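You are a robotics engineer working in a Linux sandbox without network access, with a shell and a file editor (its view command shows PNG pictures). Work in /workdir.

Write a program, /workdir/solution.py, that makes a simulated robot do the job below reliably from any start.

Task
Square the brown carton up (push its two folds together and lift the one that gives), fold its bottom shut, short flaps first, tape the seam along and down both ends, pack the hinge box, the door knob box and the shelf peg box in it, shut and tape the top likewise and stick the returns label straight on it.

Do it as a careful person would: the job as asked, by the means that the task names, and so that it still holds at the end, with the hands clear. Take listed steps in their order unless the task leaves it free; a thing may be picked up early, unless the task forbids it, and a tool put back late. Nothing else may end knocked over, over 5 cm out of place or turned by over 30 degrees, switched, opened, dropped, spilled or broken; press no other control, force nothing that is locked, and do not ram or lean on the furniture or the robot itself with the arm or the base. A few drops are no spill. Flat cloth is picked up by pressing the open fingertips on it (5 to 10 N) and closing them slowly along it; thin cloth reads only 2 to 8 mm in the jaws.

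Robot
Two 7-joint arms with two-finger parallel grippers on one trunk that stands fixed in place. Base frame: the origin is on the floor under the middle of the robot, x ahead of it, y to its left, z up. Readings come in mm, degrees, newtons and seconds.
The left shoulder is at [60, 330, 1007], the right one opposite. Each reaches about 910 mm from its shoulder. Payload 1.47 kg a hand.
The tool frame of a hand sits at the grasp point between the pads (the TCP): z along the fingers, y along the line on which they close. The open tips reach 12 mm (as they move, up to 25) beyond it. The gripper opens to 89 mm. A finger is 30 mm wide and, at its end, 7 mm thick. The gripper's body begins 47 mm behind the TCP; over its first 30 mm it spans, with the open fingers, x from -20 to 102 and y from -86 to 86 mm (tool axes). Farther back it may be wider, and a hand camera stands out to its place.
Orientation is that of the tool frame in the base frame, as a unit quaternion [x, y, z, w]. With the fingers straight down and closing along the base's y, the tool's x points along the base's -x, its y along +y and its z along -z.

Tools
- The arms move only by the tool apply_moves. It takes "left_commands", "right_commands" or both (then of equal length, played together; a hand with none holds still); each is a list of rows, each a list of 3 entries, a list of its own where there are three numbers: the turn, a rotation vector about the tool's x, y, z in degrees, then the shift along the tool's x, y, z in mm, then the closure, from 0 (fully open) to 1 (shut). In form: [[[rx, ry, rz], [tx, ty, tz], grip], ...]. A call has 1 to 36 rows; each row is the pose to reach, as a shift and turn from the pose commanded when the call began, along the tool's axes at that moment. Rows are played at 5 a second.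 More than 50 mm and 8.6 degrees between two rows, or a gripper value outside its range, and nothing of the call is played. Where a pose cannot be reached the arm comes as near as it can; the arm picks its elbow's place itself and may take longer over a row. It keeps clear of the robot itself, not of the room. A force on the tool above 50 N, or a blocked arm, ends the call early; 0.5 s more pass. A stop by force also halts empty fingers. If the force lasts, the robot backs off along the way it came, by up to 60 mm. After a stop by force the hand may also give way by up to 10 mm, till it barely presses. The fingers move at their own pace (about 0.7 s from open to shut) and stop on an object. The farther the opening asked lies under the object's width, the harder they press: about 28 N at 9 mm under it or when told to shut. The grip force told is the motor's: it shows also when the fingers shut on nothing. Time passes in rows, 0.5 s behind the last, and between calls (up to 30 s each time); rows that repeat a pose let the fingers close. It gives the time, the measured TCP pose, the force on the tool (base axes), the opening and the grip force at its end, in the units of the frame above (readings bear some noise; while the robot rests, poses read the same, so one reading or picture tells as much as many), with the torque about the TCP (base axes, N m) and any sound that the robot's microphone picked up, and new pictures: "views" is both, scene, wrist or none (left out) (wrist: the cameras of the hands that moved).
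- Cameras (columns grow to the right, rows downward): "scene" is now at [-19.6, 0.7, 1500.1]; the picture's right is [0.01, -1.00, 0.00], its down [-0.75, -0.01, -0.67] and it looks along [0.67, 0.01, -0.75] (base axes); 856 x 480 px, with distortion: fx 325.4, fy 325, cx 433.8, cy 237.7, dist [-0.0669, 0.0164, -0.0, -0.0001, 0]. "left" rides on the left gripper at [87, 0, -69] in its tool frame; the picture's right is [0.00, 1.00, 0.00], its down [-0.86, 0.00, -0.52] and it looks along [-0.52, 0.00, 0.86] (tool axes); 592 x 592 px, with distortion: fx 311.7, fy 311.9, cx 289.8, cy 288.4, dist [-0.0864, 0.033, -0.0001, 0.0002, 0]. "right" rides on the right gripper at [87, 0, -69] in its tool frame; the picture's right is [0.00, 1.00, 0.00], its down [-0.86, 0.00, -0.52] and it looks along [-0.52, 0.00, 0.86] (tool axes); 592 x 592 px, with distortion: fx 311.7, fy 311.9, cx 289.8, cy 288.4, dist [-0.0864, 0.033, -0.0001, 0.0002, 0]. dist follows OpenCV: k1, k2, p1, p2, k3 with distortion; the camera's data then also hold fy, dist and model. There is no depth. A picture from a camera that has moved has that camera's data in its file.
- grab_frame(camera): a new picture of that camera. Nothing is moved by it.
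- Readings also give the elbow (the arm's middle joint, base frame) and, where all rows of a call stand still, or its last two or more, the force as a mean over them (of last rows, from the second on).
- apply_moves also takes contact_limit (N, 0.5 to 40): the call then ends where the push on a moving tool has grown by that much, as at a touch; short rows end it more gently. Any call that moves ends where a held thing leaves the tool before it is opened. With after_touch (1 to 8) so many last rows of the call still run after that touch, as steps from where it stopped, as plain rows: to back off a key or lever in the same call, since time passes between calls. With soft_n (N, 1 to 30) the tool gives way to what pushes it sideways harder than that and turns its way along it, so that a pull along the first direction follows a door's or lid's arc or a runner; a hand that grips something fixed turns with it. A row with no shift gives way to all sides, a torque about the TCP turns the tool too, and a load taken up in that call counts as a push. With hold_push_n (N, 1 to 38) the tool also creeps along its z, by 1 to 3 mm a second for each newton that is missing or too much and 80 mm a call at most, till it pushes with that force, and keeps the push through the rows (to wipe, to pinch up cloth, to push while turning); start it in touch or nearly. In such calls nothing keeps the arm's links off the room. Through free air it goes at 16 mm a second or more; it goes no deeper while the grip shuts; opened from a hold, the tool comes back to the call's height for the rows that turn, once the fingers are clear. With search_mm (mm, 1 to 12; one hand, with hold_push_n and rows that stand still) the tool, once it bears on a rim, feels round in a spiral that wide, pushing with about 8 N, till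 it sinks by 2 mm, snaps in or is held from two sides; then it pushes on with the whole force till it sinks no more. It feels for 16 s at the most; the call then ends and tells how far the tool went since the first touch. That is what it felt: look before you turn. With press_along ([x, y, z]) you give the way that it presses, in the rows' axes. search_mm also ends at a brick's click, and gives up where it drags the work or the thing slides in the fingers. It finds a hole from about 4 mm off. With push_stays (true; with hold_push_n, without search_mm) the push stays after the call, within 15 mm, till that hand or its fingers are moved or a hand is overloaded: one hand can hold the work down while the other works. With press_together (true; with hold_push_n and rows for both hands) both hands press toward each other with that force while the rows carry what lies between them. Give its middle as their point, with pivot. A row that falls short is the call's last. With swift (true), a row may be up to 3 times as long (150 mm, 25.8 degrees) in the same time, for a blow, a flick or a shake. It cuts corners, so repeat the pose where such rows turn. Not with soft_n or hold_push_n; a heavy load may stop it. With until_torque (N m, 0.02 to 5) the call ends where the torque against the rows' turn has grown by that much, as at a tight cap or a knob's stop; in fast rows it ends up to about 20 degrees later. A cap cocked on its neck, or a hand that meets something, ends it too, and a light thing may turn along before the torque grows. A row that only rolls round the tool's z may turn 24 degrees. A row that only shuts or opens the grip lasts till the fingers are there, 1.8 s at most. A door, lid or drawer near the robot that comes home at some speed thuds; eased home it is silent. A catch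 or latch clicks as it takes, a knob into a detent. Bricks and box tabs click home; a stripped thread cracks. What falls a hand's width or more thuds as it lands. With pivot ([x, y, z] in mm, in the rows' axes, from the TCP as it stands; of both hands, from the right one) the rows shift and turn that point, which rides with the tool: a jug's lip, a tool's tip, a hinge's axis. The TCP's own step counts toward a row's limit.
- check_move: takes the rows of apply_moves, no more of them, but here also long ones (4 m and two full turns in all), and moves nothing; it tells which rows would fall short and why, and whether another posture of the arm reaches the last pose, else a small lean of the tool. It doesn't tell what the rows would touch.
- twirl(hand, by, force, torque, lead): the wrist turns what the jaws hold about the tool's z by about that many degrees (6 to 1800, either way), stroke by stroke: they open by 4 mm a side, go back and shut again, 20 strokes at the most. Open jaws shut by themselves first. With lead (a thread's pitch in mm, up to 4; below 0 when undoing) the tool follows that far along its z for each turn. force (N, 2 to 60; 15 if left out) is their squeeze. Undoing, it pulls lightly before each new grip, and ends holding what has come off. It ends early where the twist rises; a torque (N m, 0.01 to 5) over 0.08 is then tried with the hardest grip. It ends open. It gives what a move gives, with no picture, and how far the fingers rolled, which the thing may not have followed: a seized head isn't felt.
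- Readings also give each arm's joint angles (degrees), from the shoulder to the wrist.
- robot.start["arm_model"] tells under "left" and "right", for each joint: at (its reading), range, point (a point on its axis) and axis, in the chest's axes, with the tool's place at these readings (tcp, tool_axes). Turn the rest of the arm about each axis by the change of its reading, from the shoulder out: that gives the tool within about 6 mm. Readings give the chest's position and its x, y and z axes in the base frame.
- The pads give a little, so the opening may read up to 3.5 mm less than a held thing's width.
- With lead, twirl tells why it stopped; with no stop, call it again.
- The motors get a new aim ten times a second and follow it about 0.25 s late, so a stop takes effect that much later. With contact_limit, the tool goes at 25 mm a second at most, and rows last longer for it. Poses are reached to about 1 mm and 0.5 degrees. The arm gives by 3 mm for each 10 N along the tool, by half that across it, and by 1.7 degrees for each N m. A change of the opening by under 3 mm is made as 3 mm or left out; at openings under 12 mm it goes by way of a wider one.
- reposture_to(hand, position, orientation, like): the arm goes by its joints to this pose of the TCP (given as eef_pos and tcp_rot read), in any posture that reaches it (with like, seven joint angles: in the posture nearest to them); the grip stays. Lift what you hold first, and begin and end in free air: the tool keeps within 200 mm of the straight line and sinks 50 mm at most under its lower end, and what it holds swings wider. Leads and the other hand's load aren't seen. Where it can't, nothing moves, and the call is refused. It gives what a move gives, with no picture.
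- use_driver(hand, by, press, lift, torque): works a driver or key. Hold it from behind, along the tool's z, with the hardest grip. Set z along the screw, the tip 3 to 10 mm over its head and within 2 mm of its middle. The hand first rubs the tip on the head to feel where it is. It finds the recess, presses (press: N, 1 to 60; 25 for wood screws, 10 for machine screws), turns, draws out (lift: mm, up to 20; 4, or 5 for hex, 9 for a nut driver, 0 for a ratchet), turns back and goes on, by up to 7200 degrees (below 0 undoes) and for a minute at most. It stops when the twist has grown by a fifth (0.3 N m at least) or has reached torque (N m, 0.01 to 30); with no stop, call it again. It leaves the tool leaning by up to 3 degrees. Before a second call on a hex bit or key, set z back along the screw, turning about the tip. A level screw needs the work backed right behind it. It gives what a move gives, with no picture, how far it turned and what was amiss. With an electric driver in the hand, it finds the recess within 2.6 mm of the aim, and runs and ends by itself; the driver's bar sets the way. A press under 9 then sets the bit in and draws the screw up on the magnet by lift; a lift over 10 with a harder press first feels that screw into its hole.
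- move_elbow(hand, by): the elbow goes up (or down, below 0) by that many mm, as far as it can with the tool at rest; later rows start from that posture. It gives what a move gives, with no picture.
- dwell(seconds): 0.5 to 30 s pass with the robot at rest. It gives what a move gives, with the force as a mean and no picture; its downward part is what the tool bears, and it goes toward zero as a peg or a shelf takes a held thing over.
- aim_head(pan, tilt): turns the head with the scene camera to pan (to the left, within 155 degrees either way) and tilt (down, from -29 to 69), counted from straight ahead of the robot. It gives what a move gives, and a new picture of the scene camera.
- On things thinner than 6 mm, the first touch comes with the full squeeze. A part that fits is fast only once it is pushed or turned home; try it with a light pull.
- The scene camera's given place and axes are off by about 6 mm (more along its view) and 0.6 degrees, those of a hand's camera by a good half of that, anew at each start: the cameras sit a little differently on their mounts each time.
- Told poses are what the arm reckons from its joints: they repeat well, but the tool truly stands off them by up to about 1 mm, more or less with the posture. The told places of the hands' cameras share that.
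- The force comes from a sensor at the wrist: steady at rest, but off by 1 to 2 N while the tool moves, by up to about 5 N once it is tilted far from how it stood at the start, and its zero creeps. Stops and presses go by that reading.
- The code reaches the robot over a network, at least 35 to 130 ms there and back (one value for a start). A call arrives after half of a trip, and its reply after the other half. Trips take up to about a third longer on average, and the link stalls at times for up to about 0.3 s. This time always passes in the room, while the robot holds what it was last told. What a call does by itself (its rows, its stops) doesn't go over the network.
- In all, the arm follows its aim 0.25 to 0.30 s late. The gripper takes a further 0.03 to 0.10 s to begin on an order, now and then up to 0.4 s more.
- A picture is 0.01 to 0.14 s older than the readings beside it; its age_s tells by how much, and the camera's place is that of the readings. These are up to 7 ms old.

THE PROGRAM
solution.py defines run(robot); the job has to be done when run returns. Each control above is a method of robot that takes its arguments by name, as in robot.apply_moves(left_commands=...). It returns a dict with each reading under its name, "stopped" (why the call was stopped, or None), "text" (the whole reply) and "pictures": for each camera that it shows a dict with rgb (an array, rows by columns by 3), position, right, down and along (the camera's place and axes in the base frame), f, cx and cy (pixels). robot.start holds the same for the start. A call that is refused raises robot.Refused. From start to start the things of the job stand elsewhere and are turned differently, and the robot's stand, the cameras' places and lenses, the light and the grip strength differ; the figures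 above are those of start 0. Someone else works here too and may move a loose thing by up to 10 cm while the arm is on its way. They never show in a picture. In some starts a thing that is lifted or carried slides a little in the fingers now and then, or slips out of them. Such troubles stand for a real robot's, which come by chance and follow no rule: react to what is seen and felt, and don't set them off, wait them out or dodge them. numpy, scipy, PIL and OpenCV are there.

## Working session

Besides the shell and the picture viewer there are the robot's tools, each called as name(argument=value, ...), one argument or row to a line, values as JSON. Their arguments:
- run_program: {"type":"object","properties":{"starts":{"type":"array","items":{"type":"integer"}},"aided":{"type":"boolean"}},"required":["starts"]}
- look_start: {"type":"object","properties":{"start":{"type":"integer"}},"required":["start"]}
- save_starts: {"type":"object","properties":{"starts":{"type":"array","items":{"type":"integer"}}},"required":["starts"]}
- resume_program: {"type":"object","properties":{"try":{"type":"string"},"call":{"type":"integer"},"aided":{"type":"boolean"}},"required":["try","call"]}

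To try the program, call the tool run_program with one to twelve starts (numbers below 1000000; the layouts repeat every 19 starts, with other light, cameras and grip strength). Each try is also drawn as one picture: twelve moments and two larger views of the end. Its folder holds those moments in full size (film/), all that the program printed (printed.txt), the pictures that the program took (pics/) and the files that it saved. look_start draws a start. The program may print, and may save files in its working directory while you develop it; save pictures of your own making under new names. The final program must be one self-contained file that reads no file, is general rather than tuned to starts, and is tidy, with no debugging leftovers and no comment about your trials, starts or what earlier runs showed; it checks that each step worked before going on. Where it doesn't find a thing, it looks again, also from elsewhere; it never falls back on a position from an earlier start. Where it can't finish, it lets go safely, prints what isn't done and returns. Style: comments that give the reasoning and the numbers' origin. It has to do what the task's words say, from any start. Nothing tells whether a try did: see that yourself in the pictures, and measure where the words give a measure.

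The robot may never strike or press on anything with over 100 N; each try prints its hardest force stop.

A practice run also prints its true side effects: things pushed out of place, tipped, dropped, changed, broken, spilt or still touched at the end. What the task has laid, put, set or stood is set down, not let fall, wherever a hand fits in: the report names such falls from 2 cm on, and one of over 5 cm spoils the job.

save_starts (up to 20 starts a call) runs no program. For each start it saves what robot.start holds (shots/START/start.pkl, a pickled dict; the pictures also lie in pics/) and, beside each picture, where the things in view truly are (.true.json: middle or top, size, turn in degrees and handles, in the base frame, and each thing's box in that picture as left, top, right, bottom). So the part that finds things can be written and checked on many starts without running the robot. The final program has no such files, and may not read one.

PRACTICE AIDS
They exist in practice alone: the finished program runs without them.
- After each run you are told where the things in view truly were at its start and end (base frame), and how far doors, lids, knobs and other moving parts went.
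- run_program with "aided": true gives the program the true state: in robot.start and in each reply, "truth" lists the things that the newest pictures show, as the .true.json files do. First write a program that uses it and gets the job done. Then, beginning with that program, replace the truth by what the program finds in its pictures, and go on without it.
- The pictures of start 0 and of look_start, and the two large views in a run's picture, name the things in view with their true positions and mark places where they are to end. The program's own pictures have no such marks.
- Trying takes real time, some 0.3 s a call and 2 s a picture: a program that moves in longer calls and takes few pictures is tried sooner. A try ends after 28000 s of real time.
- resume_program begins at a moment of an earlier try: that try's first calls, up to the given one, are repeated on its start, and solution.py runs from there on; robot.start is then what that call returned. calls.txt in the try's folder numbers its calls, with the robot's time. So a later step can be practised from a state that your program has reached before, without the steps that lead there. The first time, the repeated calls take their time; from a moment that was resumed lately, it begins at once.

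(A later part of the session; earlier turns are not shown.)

```bash
cd /workdir; cat src/06*.py; sed -n 1,300p src/07*.py
```

```text
# ---------------------------------------------------------------- how the hands meet the work

def leaning(towards, degrees, camera_side):
    """Fingers down, their tips ahead in a level direction."""
    return frame(towards * sin(degrees) - UP * cos(degrees), camera_side)


def riding(pose, thing, goal):
    """The way of a hand that keeps its hold while a thing slides and turns to a goal."""
    return [shifted(swung(pose, thing.place, UP, wrap(goal.yaw - thing.yaw) * share),
                    (goal.place - thing.place) * share) for share in np.linspace(0, 1, 9)]


def is_at(thing, goal, distance, degrees):
    return norm(thing.place - goal.place) < distance and abs(wrap(thing.yaw - goal.yaw)) < degrees


def squaring_ways(flat, left_tip, right_tip):
    """The left tips stay behind their fold; the right ones ride up with the fold that gives."""
    ways = {LEFT: [], RIGHT: []}
    # The squeeze is what the arms give by under the push: most of it goes into starting the
    # creases. The fingers lean away from the rising walls, the right tips creep under the
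    # corner, and both hands drift to the right to make room for the left one's lean.
    for skew, squeeze, left_lean, right_lean, under in (
            (2, 8, 7, 8, 0), (3.2, 12, 7, 8, 0), (3.5, 22, 7, 8, 0), (8, 20, 7, 8, 0),
            (13, 13, 7, 8, 0), (20, 9, 7, 8, 0), (30, 7, 7, 10, 1), (40, 5, 10, 15, 3),
            (50, 3, 18, 20, 5), (60, 2, 28, 25, 8), (75, 1, 38, 30, 10), (88, 0, 45, 35, 12),
            (96, 0, 48, 35, 12)):
        wall = flat.along * cos(skew) + UP * sin(skew)
        drift = flat.along * 0.8 * SHORT * (1 - cos(skew))
        ways[LEFT].append(fingertips(
            left_tip + drift + flat.along * squeeze + UP * (7 * sin(left_lean) - 0.8),
            leaning(flat.along, left_lean, -flat.across)))
        ways[RIGHT].append(fingertips(
            right_tip + drift - flat.along * (squeeze + SHORT) + wall * (SHORT - under) - UP * 5.2,
            leaning(-flat.along, right_lean, flat.across)))
    return ways


def at_flap(hinge, out, fold, radius):
    """Where fingertips meet a flap, and its outer normal there. A flap that leans out
    is lifted by its edge, with the tips as far under that as when it stands upright."""
    if fold < 0:
        return hinge + FLAP * (UP * cos(fold) - out * sin(fold)) - UP * (FLAP - radius), out
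    return hinge + radius * (UP * cos(fold) - out * sin(fold)), out * cos(fold) + UP * sin(fold)


def pushing(place, normal, R):
    """Shut fingers on a face; their tips' edges lie 13 from the middle, and half the card is 2."""
    return fingertips(place + normal * (2 + 13 * abs(normal @ R[:, 0])), R)


def short_flap_way(carton, rim, hand):
    """Card springs back by about 72 degrees, so a flap folded by 166 stays level. At the end the
    finger lies along the flap and presses on its hinge, which centres a carton that has slid."""
    out, now = -SIDE[hand] * carton.along, min(carton.state[4 if hand == LEFT else 5], 60)
    way = [pushing(*at_flap(carton.place + 112 * out + (rim - 3) * UP, out, fold,
                            np.interp(fold, (120, 166), (56, 51))),
                   leaning(-out, np.interp(fold, (0, 70, 115, 166), (0, 18, 18, 12)), out))
           for fold in np.linspace(now - 15, 166, 19)]
    return [*way, shifted(way[-1], 4 * out)]


def long_flap_ways(carton, rim):
    """The right hand folds its flap ahead. The left one, a little open, folds its own with the
    outer finger and ends astride the seam, so that it alone holds both flaps down."""
    def left(fold):
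        place, normal = at_flap(carton.at(-75, 77, rim), carton.across, fold, 57)
        return fingertips(place + 2 * normal - 17 * carton.across + 4 * UP,
                          leaning(carton.along, 15, -carton.along), 34)

    def right(fold):
        return pushing(*at_flap(carton.at(-5, -77, rim), -carton.across, fold, 52),
                       leaning(carton.across, 35, -carton.across))

    start = np.minimum(carton.state[6:], 45) - 8
    keys = np.maximum([start, (-25, -25), (0, 0), (15, 15), (40, 45), (45, 90), (70, 94), (90, 94),
                       (97, 94)], start)
    folds = np.vstack([np.linspace(a, b, 5)[1:] for a, b in zip(keys, keys[1:]) if (a != b).any()])
    return {LEFT: [shifted(left(start[0]), 6 * carton.across), *map(left, folds[:, 0])],
            RIGHT: [shifted(right(start[1]), -6 * carton.across), *map(right, folds[:, 1])]}


def on_wall(middle, hand, raised, up=UP, half=75):
    """Both open fingertips on a long wall of a carton that lies along x. The hand is raised
    from the wall's normal towards `up`, and rolls on the tips' edges, 13 from their middle."""
    inward = -SIDE[hand] * Y
    R = frame(inward * cos(raised) - up * sin(raised), inward * sin(raised) + up * cos(raised))
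    return middle - inward * half + 13 * np.sign(raised) * (up - R[:, 0]) - 13 * R[:, 2], R, 0


def box_grasp(box, name, camera_side, along=0):
    """Across its width, 15 down from its top; the lean lifts the camera clear of the rest."""
    _, _, width, height = BOXES[name]
    side = box.along * np.sign(box.along @ camera_side)
    return fingertips(box.at(along, 0, BENCH + height - 15), leaning(side, 6, side), width + 22)


# The gun is held slantwise from behind, its handle against the palm, which bears its weight.
GUN_GRIP = vec(35, 0, 2), frame(vec(sin(47), 0, -cos(47)), X)
GUN_LOAD = vec(150, 0, 150)     # its roller, in the tool's frame
LEG = 48                        # how far down each end the roller goes


def with_gun(grip, carton, top, track):
    """The tool's way for a track of the gun: its roller's middle along the seam and over the
    top, and how far its handle leans from upright towards the robot, the way that it travels."""
    way = []
    for along, over, lean in track:
        nose = carton.along * sin(lean) - UP * cos(lean)
        axes = np.column_stack([nose, np.cross(nose, carton.across), -carton.across])
        way.append((carton.at(along, 0, top + over) + axes @ (grip[0] - ROLLER), axes @ grip[1]))
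    return way


def label_grip(along, pitch):
    """Fingers along a label, one above it and one under it."""
    return frame(along * cos(pitch) - UP * sin(pitch), np.cross(UP, along))


# ---------------------------------------------------------------- the job

UPRIGHT, SHUT = (0, 0, 0, 0), (95, 95, 90, 90)      # the four flaps' folds
CARD = 1.5, 6                                       # what the jaws read on one flap


class Job:
    """The steps. Each starts from what it sees, so that it can be tried again, and checks its end."""

    def __init__(self, robot):
        self.robot, self.body = robot, Body(robot)
        self.mounts = {camera: np.zeros(6) for camera in (*HANDS, 'scene')}
        self.views, self.seen = [], None
        self.bench = self.gun = self.label = self.carton = self.gun_rest = None
        self.boxes, self.sites = {}, {}
        self.rim = BOTTOM_RIM

    # ------------------------------------------------------------ looking

    def look(self, *cameras):
        return [View(self.robot.grab_frame(camera=camera)['pictures'][camera], self.mounts[camera])
                for camera in cameras]

    def stand_back(self, target, *hands):
        """Takes the hands to their porches, open and pointing at a place, as their cameras then do."""
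        self.body.travel({hand: [(PORCH[hand], frame(target - PORCH[hand], self.body.aim[hand][1][:, 0])
                                  @ turn(Y, 5), 0)] for hand in hands})

    def carton_views(self):
        """The carton from three sides; the pictures hold until it is handled."""
        if self.carton is not self.seen:
            self.stand_back(at_height(self.carton.place, BENCH + 90), *HANDS)
            self.views = self.look(LEFT, RIGHT, 'scene')
        return self.views

    def from_above(self, place, height):
        """A picture straight down, which shows a standing flap against the bench."""
        pose = camera_pose(at_height(place, height), place, self.body.outward(RIGHT, place))
        self.body.travel({RIGHT: [(*pose, 0)]})
        return self.look(RIGHT)

    def see_carton(self, *rivals, views=None):
        """Fits the carton as expected or in a rival shape; if none fits well, all round about too."""
        views = self.views = views or self.carton_views()
        shapes = [self.carton, *rivals]
        found = best_fit([shape.moved(*shape.state) for shape in shapes], views, 24)
        if found.match < 0.45:
            found = best_fit([found] + [
                shape.moved(*(shape.place + 70 * heading(way))[:2], shape.yaw + twist)
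                for shape in shapes for way in range(0, 360, 60) for twist in (-15, 15)], views, 40)
        require(found.match > 0.2, 'the carton is not seen')
        self.carton = self.seen = found
        return found

    def expect(self, site=None, skew=None, flaps=None):
        """Notes what a move should have made of the standing carton."""
        site, state = site or self.carton, self.carton.state
        self.carton = standing_carton(self.rim, site.place, site.yaw, skew or state[3],
                                      state[4:] if flaps is None else flaps)

    def fixtures(self):
        return self.gun.put(GUN) + self.label.put(FEEDER)

    def find_again(self, thing, views, taken):
        """Someone may have moved it meanwhile, so it is also searched for."""
        found = best_fit([thing.moved(*thing.state), search(thing, views, self.bench, taken)], views, 10)
        require(found.match > 0.3, 'a thing is not seen where it lay, nor elsewhere')
        return found

    def survey(self):
        """Finds everything from above, and fits the cameras' mounts by what they all see."""
        self.robot.aim_head(pan=-12, tilt=50)
        views = []
        for ahead, aside in ((530, 0), (600, 110), (470, -80)):
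            ways = {hand: [(*camera_pose(place, place - UP + 0.1 * heading(roll), heading(roll)), 0)
                           for roll in (0, 50, -50)
                           for place in [vec(ahead, -115 + SIDE[hand] * (265 + aside), 1190)
                                         + 60 * heading(roll)]] for hand in HANDS}
            self.body.travel(ways)
            for poses in zip(*ways.values()):
                self.body.move({hand: [pose] for hand, pose in zip(HANDS, poses)})
                views += self.look(*HANDS)
            self.stand_back(vec(620, -150, BENCH), *HANDS)
            views += self.look('scene')
            self.bench, taken, things = bench_top(views), [], []
            for thing in (tape_gun(), flat_carton(), label_sheet(FEEDER_TOP), *map(small_box, BOXES)):
                things.append(search(thing, views, self.bench, taken))
                taken += things[-1].corners() if taken else things[-1].put(GUN)
            fit(things, views, 12, [(self.mounts[hand], vec(2.5, 2.5, 2.5, 0.25, 0.25, 0.25))
                                    for hand in HANDS] + [(self.mounts['scene'], vec(4, 4, 7, 0.5, 0.5, 0.5))])
            if min(thing.match for thing in things) > 0.4:
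                break
        require(min(thing.match for thing in things) > 0.3, 'not all things are seen')
        self.gun, flat, self.label, *boxes = things
        self.boxes = dict(zip(BOXES, boxes))
        self.label.state[2] = wrap(self.label.yaw, 180)     # its free end is towards the robot

        def slots(guess):       # the dark slots between the flaps of the upper two walls
            points = [guess.at(-s, t, BENCH + 10) for s in range(29, 46, 2) for t in (-110, -90, -70, 70, 90, 110)]
            return sum(view.shows('dark', points).sum() for view in views)

        self.carton = max(flat, flat.moved(*flat.place[:2], wrap(flat.yaw + 180)), key=slots)
        self.choose_sites()

    def choose_sites(self):
        """The wishes suit the arms best: folds to the left and right, seam towards the left arm."""
        def choose(site, wish, yaws, more=()):
            return site.choose(wish, yaws, self.fixtures() + list(more), self.bench, self.body.arms)

        before_label = self.label.put([patch((-210, -100), (-55, 55))])     # the hand that takes it
        self.sites = {'squaring': choose(squaring_site(), self.carton.state, range(-100, -49, 6)),
                      'shearing': choose(shearing_site(), (605, -170, -80), range(-90, -59, 10)),
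                      'taping': choose(taping_site(), (605, -170, -35), (-35,), before_label),
                      'packing': choose(packing_site(), (590, -130, 0), (0,))}

    # ------------------------------------------------------------ moves that several steps share

    def come_down(self, ways, height):
        """Brings the hands over their ways' starts and gently down to them."""
        self.body.travel({hand: [shifted(way[0], height * UP), *way] for hand, way in ways.items()})
        touched = self.body.move({hand: way[:1] for hand, way in ways.items()}, step=15, contact_limit=5)
        require(not touched, 'the fingers met something on their way down')

    def rise(self, height, *hands):
        """Up, and a little towards the shoulders, since the reach shortens with the height."""
        self.body.shift({hand: height * (UP - 0.15 * self.body.outward(hand, self.body.aim[hand][0]))
                         for hand in hands}, step=30)

    def holds(self, widths, *hands):
        return all(widths[0] < self.body.width(hand) < widths[1] for hand in hands)

    def pinch(self, ways):
        """Takes upright flaps from above; gives the ways with the fingers shut."""
        self.come_down({hand: [(*way[0][:2], closure(40)), *way] for hand, way in ways.items()}, 55)
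        self.body.grip(0, *ways)
        require(self.holds(CARD, *ways), 'the fingers missed a flap')

    def unpinch(self, *hands):
        self.body.grip(30, *hands)
        self.rise(70, *hands)

    def let_go(self):
        """After trouble: puts the gun back, sets a box down, frees the fingers and rises."""
        body, self.seen = self.body, None
        body.settle(*HANDS)
        if LEFT in body.load and body.width(LEFT) > 30:
            body.shift({LEFT: (BENCH - body.aim[LEFT][0][2]) * UP}, step=5, contact_limit=2)
        body.load.pop(LEFT, None)
        for hand in HANDS:
            if hand not in body.load:
                body.grip(min(FULL_OPENING, body.width(hand) + 16), hand)
            self.rise(np.clip(1030 + 100 * (hand in body.load) - body.aim[hand][0][2], 0, 200), hand)
        if RIGHT in body.load:
            self.return_gun()

    # ------------------------------------------------------------ the small boxes

    def others(self, name):
        return [part for other, box in self.boxes.items() if other != name for part in box.corners()]

    def take_box(self, name, camera_side):
        """Gives the middle of the box's foot in the tool's frame."""
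        body, width = self.body, BOXES[name][2]

        def grasp_now():
            box, room = self.boxes[name], room_round(self.fixtures() + self.others(name))
            along = max((0, -7, 7, -14, 14), key=lambda along: min(
                10, least(room, box.put([patch((along - 17, along + 17), (-width / 2 - 35, width / 2 + 35))]))[0]))
            return box_grasp(box, name, camera_side, along)

        grasp = grasp_now()
        body.travel({LEFT: [shifted(grasp, 170 * UP), grasp]})
        camera_side = grasp[1][:, 0]
        for _ in range(9):
            self.boxes[name] = self.find_again(self.boxes[name], self.look(LEFT), self.fixtures())
            grasp = grasp_now()
            off = body.aim[LEFT][0] - grasp[0]
            if norm(off[:2]) > (7 if off[2] < 10 else 20) or angle_between(body.aim[LEFT][1], grasp[1]) > 10:
                body.go(LEFT, shifted(body.aim[LEFT], (130 - off[2]) * UP), shifted(grasp, 130 * UP))
            elif off[2] > 70:
                body.go(LEFT, shifted(grasp, 55 * UP), step=25)
            elif off[2] > 10:
                body.go(LEFT, shifted(grasp, 22 * UP), grasp, step=15, contact_limit=4)
            else:
                break
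        require(off[2] < 10, 'the fingers found no way down beside it')
        body.grip(width - 6, LEFT)      # light enough for a card box
        require(self.holds((width - 4.5, width + 3), LEFT), 'it is not between the fingers')
        place, R = body.pose(LEFT)
        body.load[LEFT] = R.T @ (at_height(self.boxes[name].place, BENCH) - place)
        away = unit(self.boxes[name].place - self.label.place)       # from under the label's free end
        body.go(LEFT, shifted(grasp[:2], 10 * UP), shifted(grasp[:2], 30 * UP + 15 * away), step=10)
        self.rise(140, LEFT)
        return body.load[LEFT]

    def set_box_down(self, name, pose):
        """From 22 over its place, more than it can have slid in the fingers, down to a touch."""
        body = self.body
        body.go(LEFT, shifted(pose, 22 * UP), step=20)
        require(body.go(LEFT, shifted(pose, -12 * UP), step=3, contact_limit=1.5), 'it came to rest on nothing')
        del body.load[LEFT]
        body.grip(BOXES[name][2] + 7, LEFT)
        body.shift({LEFT: -35 * body.aim[LEFT][1][:, 2]}, step=10)

    def clear_the_way(self):
        """Moves aside the boxes that lie where the carton and the hands need room."""
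        needed = [part for site in self.sites.values() for part in site.corners()] + self.carton.corners()
        for name in BOXES:
            if least(room_round(needed), self.boxes[name].corners())[0] > 12:
                continue
            box = self.boxes[name]
            site = parking_site().choose(box.state, box.yaw + vec(0, -30, 30, -60, 60, 90),
                                         needed + self.fixtures() + self.others(name), self.bench, self.body.arms)
            foot = self.take_box(name, X - Y)
            R = turn(UP, wrap(site.yaw - self.boxes[name].yaw, 180)) @ self.body.aim[LEFT][1]
            pose = at_height(site.place, BENCH) - R @ foot, R
            self.body.go(LEFT, shifted(pose, 160 * UP))
            self.set_box_down(name, pose)
            self.rise(110, LEFT)
            self.boxes[name] = self.find_again(box.moved(*site.state), self.look(LEFT), self.fixtures())
            require(is_at(self.boxes[name], site, 25, 181), f'the {name} is not where it was put')

    def pack(self, name, along, floor):
        """Lays a box across the carton; the hand tilts so that its body stays over the middle."""
        def way_in():
            R = turn(carton.across, -9 * np.sign(along)) @ leaning(-carton.across, 6, -carton.across)
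            place = carton.at(along, 6, floor) - R @ foot
            return [(carton.at(0, 12, 950), leaning(-carton.across, 15, -carton.across)),
                    (at_height(place, 850), R), (place, R)]

        body, carton = self.body, self.carton
        self.stand_back(at_height(carton.place, BENCH + 90), RIGHT)
        foot = self.take_box(name, -carton.across)
        body.travel({LEFT: way_in()})
        carton = self.see_carton(views=self.look(RIGHT, 'scene'))
        over, entering, pose = way_in()
        body.go(LEFT, over, entering, step=20)
        self.set_box_down(name, pose)
        body.go(LEFT, over)
        packed = carton.moved(*carton.at(along, 6, 0)[:2], carton.yaw + 90)
        face = [packed.at(s, t, floor + BOXES[name][3]) for s in range(-30, 31, 6) for t in range(-18, 19, 6)]
        require(self.look(LEFT)[0].shows(BOXES[name][0], face).mean() > 0.1, 'it is not seen in the carton')
        del self.boxes[name]

    # ------------------------------------------------------------ making up the carton

    def drag_flat(self, site):
        """Slides the flat carton under the open fingertips, by a sixth of a turn at most."""
        body, flat = self.body, self.carton
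        goal = flat.moved(*site.place[:2], flat.yaw + np.clip(wrap(site.yaw - flat.yaw), -60, 60))
        R = frame(-UP, flat.across * np.sign(flat.across[0]))
        over = fingertips(flat.at(30, 0, BENCH + 22), R, FULL_OPENING)
        self.come_down({RIGHT: riding(over, flat, goal)}, 80)
        body.press(RIGHT, 8, body.force(RIGHT))
        body.go(RIGHT, *riding(body.aim[RIGHT], flat, goal), step=10, swing=3)
        self.rise(80, RIGHT)
        self.carton = goal

    def square_up(self):
        body, site = self.body, self.sites['squaring']
        for _ in range(5):
            flat = self.see_carton()
            if len(flat.state) > 3 or is_at(flat, site, 18, 8):
                break
            self.drag_flat(site)
        tips = {hand: flat.at(-SIDE[hand] * (FLAT_HALF + 19), 0, BENCH + 17) for hand in HANDS}
        ways = squaring_ways(flat, *[at_height(tips[hand], BENCH + 4) for hand in HANDS])
        self.come_down({hand: [fingertips(tips[hand], way[0][1]), *way] for hand, way in ways.items()}, 90)
        # The left tips stand on the bench. The right ones stay 8.5 over it, where they meet the
        # upper wall's edge, and push the carton against the left ones.
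        for hand, lift in ((LEFT, 0.5), (RIGHT, 8.5)):
            body.shift({hand: -24 * UP}, step=1.5, contact_limit=2)
            require(abs(body.tip(hand)[2] - BENCH) < 4.5, 'the fingertips did not reach the bench')
            body.shift({hand: lift * UP})
        body.shift({LEFT: 13 * flat.along}, step=3)
        require(body.shift({RIGHT: -35 * flat.along}, step=3, contact_limit=3), 'no fold was felt')
        ways = squaring_ways(flat, body.tip(LEFT), body.tip(RIGHT))
        body.move({hand: way[:5] for hand, way in ways.items()}, step=3)
        body.move({hand: way[5:] for hand, way in ways.items()}, step=6, swing=4)
        body.move({hand: way[:-6:-1] for hand, way in ways.items()}, step=10, swing=5)
        body.shift({LEFT: -8 * flat.along, RIGHT: 30 * flat.along - 20 * UP}, step=6)
        body.shift({LEFT: -20 * flat.along + 60 * UP, RIGHT: 20 * flat.along + 30 * UP}, step=15)
        self.rise(130, *HANDS)
        self.carton = lying_tube(flat.at(-35, 0, 0), flat.yaw, 40)
        tube = self.see_carton(flat)
        require(len(tube.state) > 3 and tube.state[3] > 22, 'the carton has not opened')

    def stand_up(self):
        """Lifts the upper wall's near flap, so that the carton comes to stand on its far flaps."""
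        body, tube, site = self.body, self.see_carton(), self.sites['shearing']
        skew = tube.state[3]
        height = SHORT * sin(skew) + 4
        # slantwise from the left, and from above, which keeps the wrist off the bench
        level = frame(tube.across * cos(39) + tube.along * sin(39), tube.along)
        start = tube.at(SHORT * cos(skew) - 80, -121, BENCH + height), turn(tube.along, -22) @ level
        way = []
        for angle in range(10, 91, 5):      # 248 from the pinch to the far flaps' edges
            place = start[0] + (site.at(-80, 77, 0) - start[0]) * angle / 90
```

```bash
cd /workdir; sed -n 301,611p src/07*.py
```

```text
            z = BENCH + 248 * sin(angle) + height * cos(angle) + 15 * sin(angle) ** 0.5
            way.append((at_height(place, z), turn(UP, wrap(site.yaw - tube.yaw) * angle / 90)
                        @ turn(tube.along, -max(angle, 22)) @ level))
        before = (*shifted(start, -60 * start[1][:, 2]), closure(36))
        self.come_down({LEFT: [before, start, *way]}, 100)
        require(not body.go(LEFT, start, step=15, contact_limit=4), "the fingers met the flap's edge")
        body.go(LEFT, (*shifted(start, 16 * UP), 1), step=5)
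        body.grip(0, LEFT)
        require(self.holds(CARD, LEFT), 'the fingers missed the flap')
        body.go(LEFT, *way, step=20)
        require(self.holds(CARD, LEFT), 'the flap slipped out')
        body.shift({LEFT: -24 * UP}, step=3, contact_limit=2)
        self.unpinch(LEFT)
        self.carton = standing_carton(self.rim, site.at(0, 77, 0) - 77 * heading(site.yaw + skew), site.yaw, skew)
        require(len(self.see_carton(tube).state) > 4, 'the carton does not stand')

    def shear(self):
        """Leans the walls over the other way by as much as they spring back, till they stay square."""
        body, carton = self.body, self.see_carton()
        skew = carton.state[3]
        far = at_height(carton.place + 77 * heading(carton.yaw + skew), BENCH + 228)

        def near(angle):
            return fingertips(far - 154 * heading(carton.yaw + angle) + 55 * carton.along,
                              leaning(-carton.along, 30, -carton.along))

        hold = fingertips(far - 64 * carton.along, leaning(carton.along, 39, carton.along))
        if abs(skew - 90) > 5:
            beyond = 154 if skew < 90 else 45
            way = [near(angle) for angle in np.r_[np.linspace(skew, beyond, 20), np.linspace(beyond, 90, 10)]]
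            self.pinch({LEFT: [hold], RIGHT: way})
            body.go(RIGHT, *way, step=15)
            self.unpinch(*HANDS)
            self.carton = standing_carton(self.rim, far - 77 * carton.across, carton.yaw)
            skew = self.see_carton().state[3]
        require(abs(skew - 91) < 9, 'the carton is not square')

    def bring_to_taping(self):
        """Slides it by its short flaps, turned short by the 6 degrees that folding turns it on."""
        carton, site = self.see_carton(), self.sites['taping']
        goal = carton.moved(*site.place[:2], site.yaw - 5)
        ways = {}
        for hand in HANDS:      # the fingers lean away from the shoulder, which lengthens the reach
            place = carton.at(-SIDE[hand] * 112, 0, self.rim + 45)
            lean = 20 * self.body.outward(hand, place) @ carton.across
            ways[hand] = riding(fingertips(place, leaning(carton.across, lean, -SIDE[hand] * carton.across)),
                                carton, goal)
        self.pinch(ways)
        self.body.move(ways, step=20, swing=5)
        self.unpinch(*HANDS)
        self.carton = goal
        require(is_at(self.see_carton(), goal, 25, 10), 'the carton has not come along')

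    def fold_short_flaps(self):
        body, carton = self.body, self.see_carton()
        ways = {hand: short_flap_way(carton, self.rim, hand) for hand in HANDS}
        self.come_down(ways, 45)
        body.move(ways, step=15)
        body.shift({hand: 8 * SIDE[hand] * carton.along for hand in HANDS})
        body.shift({hand: 80 * UP + 20 * SIDE[hand] * carton.along for hand in HANDS}, step=15)
        self.rise(110, *HANDS)
        long_flaps = carton.state[6:]
        self.expect(flaps=(95, 95, *long_flaps))
        carton = self.see_carton(views=self.carton_views() + self.from_above(carton.place, self.rim + 300))
        rivals = [carton.moved(*carton.state[:4], *short) for short in ((0, 95), (95, 0))]
        require(min(self.see_carton(*rivals).state[4:6]) > 60, 'a short flap still stands')

    # ------------------------------------------------------------ taping

    def take_gun(self):
        """Gives the tool's pose in the gun's frame."""
        body = self.body

        def grasp():
            axes = turn(UP, self.gun.yaw)
            return self.gun.at(0, 0, HANDLE_HEIGHT) + axes @ GUN_GRIP[0], axes @ GUN_GRIP[1], closure(53)

        body.travel({RIGHT: [shifted(grasp(), 170 * UP), grasp()]})
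        for _ in range(7):
            self.gun = self.find_again(self.gun, self.look(RIGHT), [])
            off = body.aim[RIGHT][0] - grasp()[0]
            if norm(off[:2]) > 12:
                body.go(RIGHT, shifted(body.aim[RIGHT], (150 - off[2]) * UP), shifted(grasp(), 150 * UP))
            elif off[2] > 70:
                body.go(RIGHT, shifted(grasp(), 55 * UP), step=25)
            else:
                break
        body.go(RIGHT, shifted(grasp(), 22 * UP), shifted(grasp(), -8 * UP), step=3, contact_limit=2)
        require(norm(body.pose(RIGHT)[0] - grasp()[0]) < 7, 'the palm did not meet the handle')
        body.grip(0, RIGHT)
        require(self.holds((18, 25), RIGHT), 'the handle is not between the fingers')
        self.gun_rest, body.load[RIGHT] = body.pose(RIGHT), GUN_LOAD
        place = turn(UP, -self.gun.yaw) @ (self.gun_rest[0] - self.gun.at(0, 0, HANDLE_HEIGHT))
        return place * (1, 0, 1), GUN_GRIP[1]

    def return_gun(self):
        body, rest = self.body, self.gun_rest
        body.travel({RIGHT: [shifted(rest, 200 * UP), rest]})
        body.go(RIGHT, shifted(rest, 40 * UP), step=25)
        body.go(RIGHT, shifted(rest, -6 * UP), step=3, contact_limit=3)
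        del body.load[RIGHT]
        body.grip(53, RIGHT)
        body.shift({RIGHT: 170 * UP}, step=30)

    def shut_and_tape(self):
        body, carton, top = self.body, self.see_carton(), self.rim + 2
        ways = long_flap_ways(carton, self.rim)
        self.come_down(ways, 60 - min(0, *carton.state[6:]) * 0.6)
        unloaded = body.force(LEFT)
        require(not body.move(ways, step=15, contact_limit=20), 'the long flaps do not give')
        body.shift({RIGHT: 100 * UP - 60 * carton.across})
        body.press(LEFT, 12, unloaded)
        self.expect(carton.moved(*carton.place[:2], carton.yaw + 4), flaps=SHUT)
        self.stand_back(at_height(carton.place, top - 40), RIGHT)
        views = self.look(RIGHT, 'scene') + self.from_above(carton.at(130, -30, 0), top + 290)
        carton = self.see_carton(views=views)
        require(min(carton.state[6:]) > 75, 'the long flaps are not down')

        grip = self.take_gun()
        body.press(LEFT, 12, unloaded)      # a touch of one hand takes the push out of both
        body.shift({RIGHT: 50 * UP}, step=8)
        body.shift({RIGHT: 200 * UP}, step=25)

        def track(*points):
            return with_gun(grip, carton, top, points)

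        def roll_on_wall(way, inward):
            """The tape sticks only where the roller presses, so it feels for each end wall."""
            body.press(RIGHT, 5.5, body.force(RIGHT), inward)
            felt = body.aim[RIGHT][0] - way[0][0]
            body.go(RIGHT, *[shifted(pose, felt) for pose in way], step=5)
            return felt

        down = track((190, 90, 30), (150, 20, 15), (140, -LEG, 8), (126, -LEG, 8))
        far_end = track((116, -LEG, 8), (116, -3, 8), (115, 1, 12), (113, 3, 16), (90, 3, 20), (50, 3, 25))
        seam = track((0, 4, 30), (-50, 4, 40), (-100, 4, 45), (-114, 4, 48), (-122, 4, 50), (-130, -1, 51),
                     (-134, -6, 52), (-134, -16, 52))
        near_end = track((-122, -16, 52), (-122, -LEG, 52))
        tear_off = track((-150, -LEG, 52), (-200, -40, 52), (-235, 0, 52), (-235, 80, 45))
        body.travel({RIGHT: down + far_end + seam + tear_off})
        body.go(RIGHT, *down, step=15, swing=4)
        felt = roll_on_wall(far_end, -carton.along)
        # The tape now holds the flaps; the left hand makes way, and holds the carton against the roller.
        body.shift({LEFT: 70 * UP - 10 * carton.along + 20 * carton.across})
        R = frame(0.3 * carton.along - carton.across - 1.1 * UP, -carton.along)
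        self.come_down({LEFT: [fingertips(carton.at(-30, 58, top + 18), R)]}, 50)
        body.press(LEFT, 11, body.force(LEFT))
        body.go(RIGHT, *[shifted(pose, felt) for pose in seam], step=6)
        roll_on_wall(near_end, carton.along)
        body.go(RIGHT, *tear_off, step=10)
        body.shift({LEFT: 120 * UP + 50 * carton.across})
        self.stand_back(at_height(carton.place, top - 40), LEFT)
        self.return_gun()
        self.check_tape(top)

    def check_tape(self, top):
        self.seen, ajar = None, self.carton.moved(*self.carton.state[:6], 40, 40)
        carton = self.see_carton(ajar)
        require(min(carton.state[6:]) > 75, 'the flaps have sprung open')
        far_wall = carton.at(114, 0, top - 40)
        pose = camera_pose(far_wall + 80 * carton.along - 145 * carton.across + 115 * UP, far_wall, UP)
        self.body.travel({RIGHT: [shifted(pose, 100 * UP), pose]})
        self.body.go(RIGHT, pose)
        views = self.views + self.look(RIGHT)
        self.rise(100, RIGHT)
        strips = {'along the seam': (UP, [carton.at(s, 0, top) for s in range(-100, 101, 10)])}
        for end, side in (('near', -1), ('far', 1)):
            strips[f'down the {end} end'] = side * carton.along, [
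                carton.at(side * 114, 0, top - z) for z in range(12, 37, 4)]
        for where, (normal, strip) in strips.items():
            # the tape's warmth exceeds the card's by about 0.6, unless it glares
            seen = [view.warmth(strip) - view.warmth(strip + 50 * side * carton.across) > 0.25
                    for view in views for side in (-1, 1) if unit(view.camera()[0] - strip[0]) @ normal > 0.2]
            require(np.any(seen, axis=0).mean() > 0.85, f'no tape is seen {where}')

    # ------------------------------------------------------------ the other way up

    def turn_over(self):
        """Between the hands' open fingertips it is turned along x, lifted and rolled end over end."""
        body, carton, site = self.body, self.see_carton(), self.sites['packing']
        middle = at_height(carton.place, BENCH + 112)       # just over the lower flaps' hinges
        aloft = at_height(site.place, BENCH + 212)

        def turning(hand, yaw, gap=0):      # one fingertip, 51 from the middle, pushes it round
            shift = SIDE[hand] * (51 * (X - heading(yaw)) + (79 + gap) * heading(yaw + 90))
            return on_wall(middle + shift, hand, 45, half=0)

        ways = {hand: [turning(hand, carton.yaw, 25), *[turning(hand, yaw) for yaw in np.linspace(carton.yaw, 0, 8)],
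                       on_wall(middle, hand, 45), on_wall(middle + 100 * UP, hand, 45),
                       *[on_wall(aloft, hand, raised) for raised in np.linspace(45, 0, 9)],
                       *[on_wall(aloft, hand, 0, turn(Y, roll) @ UP) for roll in range(6, 181, 6)],
                       *[on_wall(aloft, hand, raised, -UP) for raised in np.linspace(-5, -65, 11)],
                       on_wall(aloft - 125 * UP, hand, -65, -UP)] for hand in HANDS}
        self.come_down(ways, 130)
        body.move({hand: way[1:10] for hand, way in ways.items()}, step=6)
        body.move({hand: way[10:] for hand, way in ways.items()}, step=25)
        body.shift({hand: -22 * UP for hand in HANDS}, step=4)
        body.shift({hand: 20 * SIDE[hand] * Y for hand in HANDS}, step=7)
        self.rise(170, *HANDS)
        self.rim = TOP_RIM
        self.expect(site, 90, UPRIGHT)
        self.see_carton()

    def spread_long_flaps(self):
        """Bent out by 102 they stay at about 45, which leaves the gripper room."""
        carton, ways = self.see_carton(), {}
        for hand, now in zip(HANDS, carton.state[6:]):
            out = SIDE[hand] * carton.across
            ways[hand] = [pushing(carton.at(0, SIDE[hand] * 77, self.rim + 2) + 55 * (UP * cos(fold) - out * sin(fold)),
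                                  -out * cos(fold) - UP * sin(fold), leaning(-out, 20, out))
                          for fold in np.r_[np.linspace(now + 16, -102, 14), np.linspace(-90, -20, 7)]]
        self.come_down(ways, 50)
        self.body.move(ways, step=15)
        self.rise(100, *HANDS)
        self.expect(flaps=(*carton.state[4:6], -45, -45))
        require(max(self.see_carton(carton).state[6:]) < -25, 'the flaps have not stayed apart')

    # ------------------------------------------------------------ the label

    def stick_label(self):
        """Takes it by its free end, sets its far end down and lays it back along the seam."""
        body, carton, top = self.body, self.see_carton(), self.rim + 2
        R = label_grip(carton.along, 45)

        def over(along, height, opening=0):
            return fingertips(carton.at(along, -34, top + height), R, opening)

        def grasp():
            return fingertips(self.label.at(-43, 0, FEEDER_TOP), label_grip(self.label.along, 25), 30)

        # 97 from the fingertips to the far end, which stays where it first touches
        laying = [over(0, 150), over(0, 95), over(0, 78), *[over(57 - 97 * cos(a), 97 * sin(a)) for a in (40, 25, 12)]]
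        body.travel({LEFT: [shifted(grasp(), -60 * self.label.along + 150 * UP), grasp(), *laying]})
        self.label = self.find_again(self.label, self.look(LEFT, 'scene'), [])
        self.label.state[2] = wrap(self.label.yaw, 180)
        pose, ahead = grasp(), self.label.along
        body.go(LEFT, shifted(pose, -60 * ahead + 15 * UP), step=25)
        require(not body.go(LEFT, shifted(pose, -25 * ahead), pose, step=8, contact_limit=4), 'the fingers met the feeder')
        body.grip(0, LEFT)
        require(self.holds((0.4, 3), LEFT), 'the label is not between the fingers')
        body.go(LEFT, *[shifted(pose[:2], along * ahead + height * UP)      # peels it off its liner
                        for along, height in ((0, 10), (8, 30), (25, 60), (30, 100), (0, 180))], step=10)
        body.go(LEFT, laying[0], step=25)
        body.go(LEFT, *laying[1:], step=6)
        body.go(LEFT, over(-40, 14, 14), step=3)
        body.grip(14, LEFT)
        body.go(LEFT, over(-70, 15, 14), step=3)
        body.go(LEFT, over(-110, 80, 14), step=10)
        self.seen = None

    def press_label(self):
        body, carton, top = self.body, self.see_carton(), self.rim + 2
        label = label_sheet(top).moved(*carton.at(0, -34, 0)[:2], carton.yaw)
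        label = self.find_again(label, self.views, self.fixtures())
        require(is_at(label, carton, 60, 181) and abs(wrap(label.yaw - carton.yaw, 180)) < 6,
                'the label does not lie straight on the carton')
        along = label.along * np.sign(label.along @ carton.along)
        dabs = [fingertips(at_height(label.place, top + 14) + s * along, leaning(along, 8, along), 40)
                for s in (42, 14, -14, -42)]
        self.come_down({RIGHT: dabs}, 80)
        for dab in dabs:
            body.go(RIGHT, dab)
            body.shift({RIGHT: -24 * UP}, step=3, contact_limit=5)
            body.go(RIGHT, dab)
        self.rise(80, RIGHT)
        self.stand_back(at_height(carton.place, top), RIGHT)

    def steps(self):
        def closing(end):
            return [(f'turning the carton to shut its {end}', self.bring_to_taping),
                    (f"folding the {end}'s short flaps", self.fold_short_flaps),
                    (f'shutting and taping the {end}', self.shut_and_tape)]

        # Two boxes lie side by side on the short flaps, 9 over the bench; the third lies on them.
        return [('finding the things', self.survey),
                ('clearing room for the carton', self.clear_the_way),
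                ('squaring the carton up', self.square_up),
                ('standing it up', self.stand_up),
                ('setting its walls square', self.shear),
                *closing('bottom'),
                ('turning it over', self.turn_over),
                ('spreading its flaps', self.spread_long_flaps),
                ('packing the hinge box', lambda: self.pack('hinge box', -33, BENCH + 9)),
                ('packing the door knob box', lambda: self.pack('door knob box', 33, BENCH + 9)),
                ('packing the shelf peg box', lambda: self.pack('shelf peg box', 0, BENCH + 45)),
                *closing('top'),
                ('sticking the label on', self.stick_label),
                ('pressing the label down', self.press_label)]


def attempt(robot, text, action):
    try:
        action()
        return True
    except (Trouble, robot.Refused) as trouble:
        print(f'Trouble in {text}: {trouble}')
        return False


def run(robot):
    job = Job(robot)
    steps = job.steps()
    for index, (text, step) in enumerate(steps):
        for _ in range(3):
            if attempt(robot, text, step):
                break
            attempt(robot, 'letting go', job.let_go)
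        else:
            print('Not done:', '; '.join(text for text, _ in steps[index:]))
            return
    print('The carton is packed, taped and labelled.')
```

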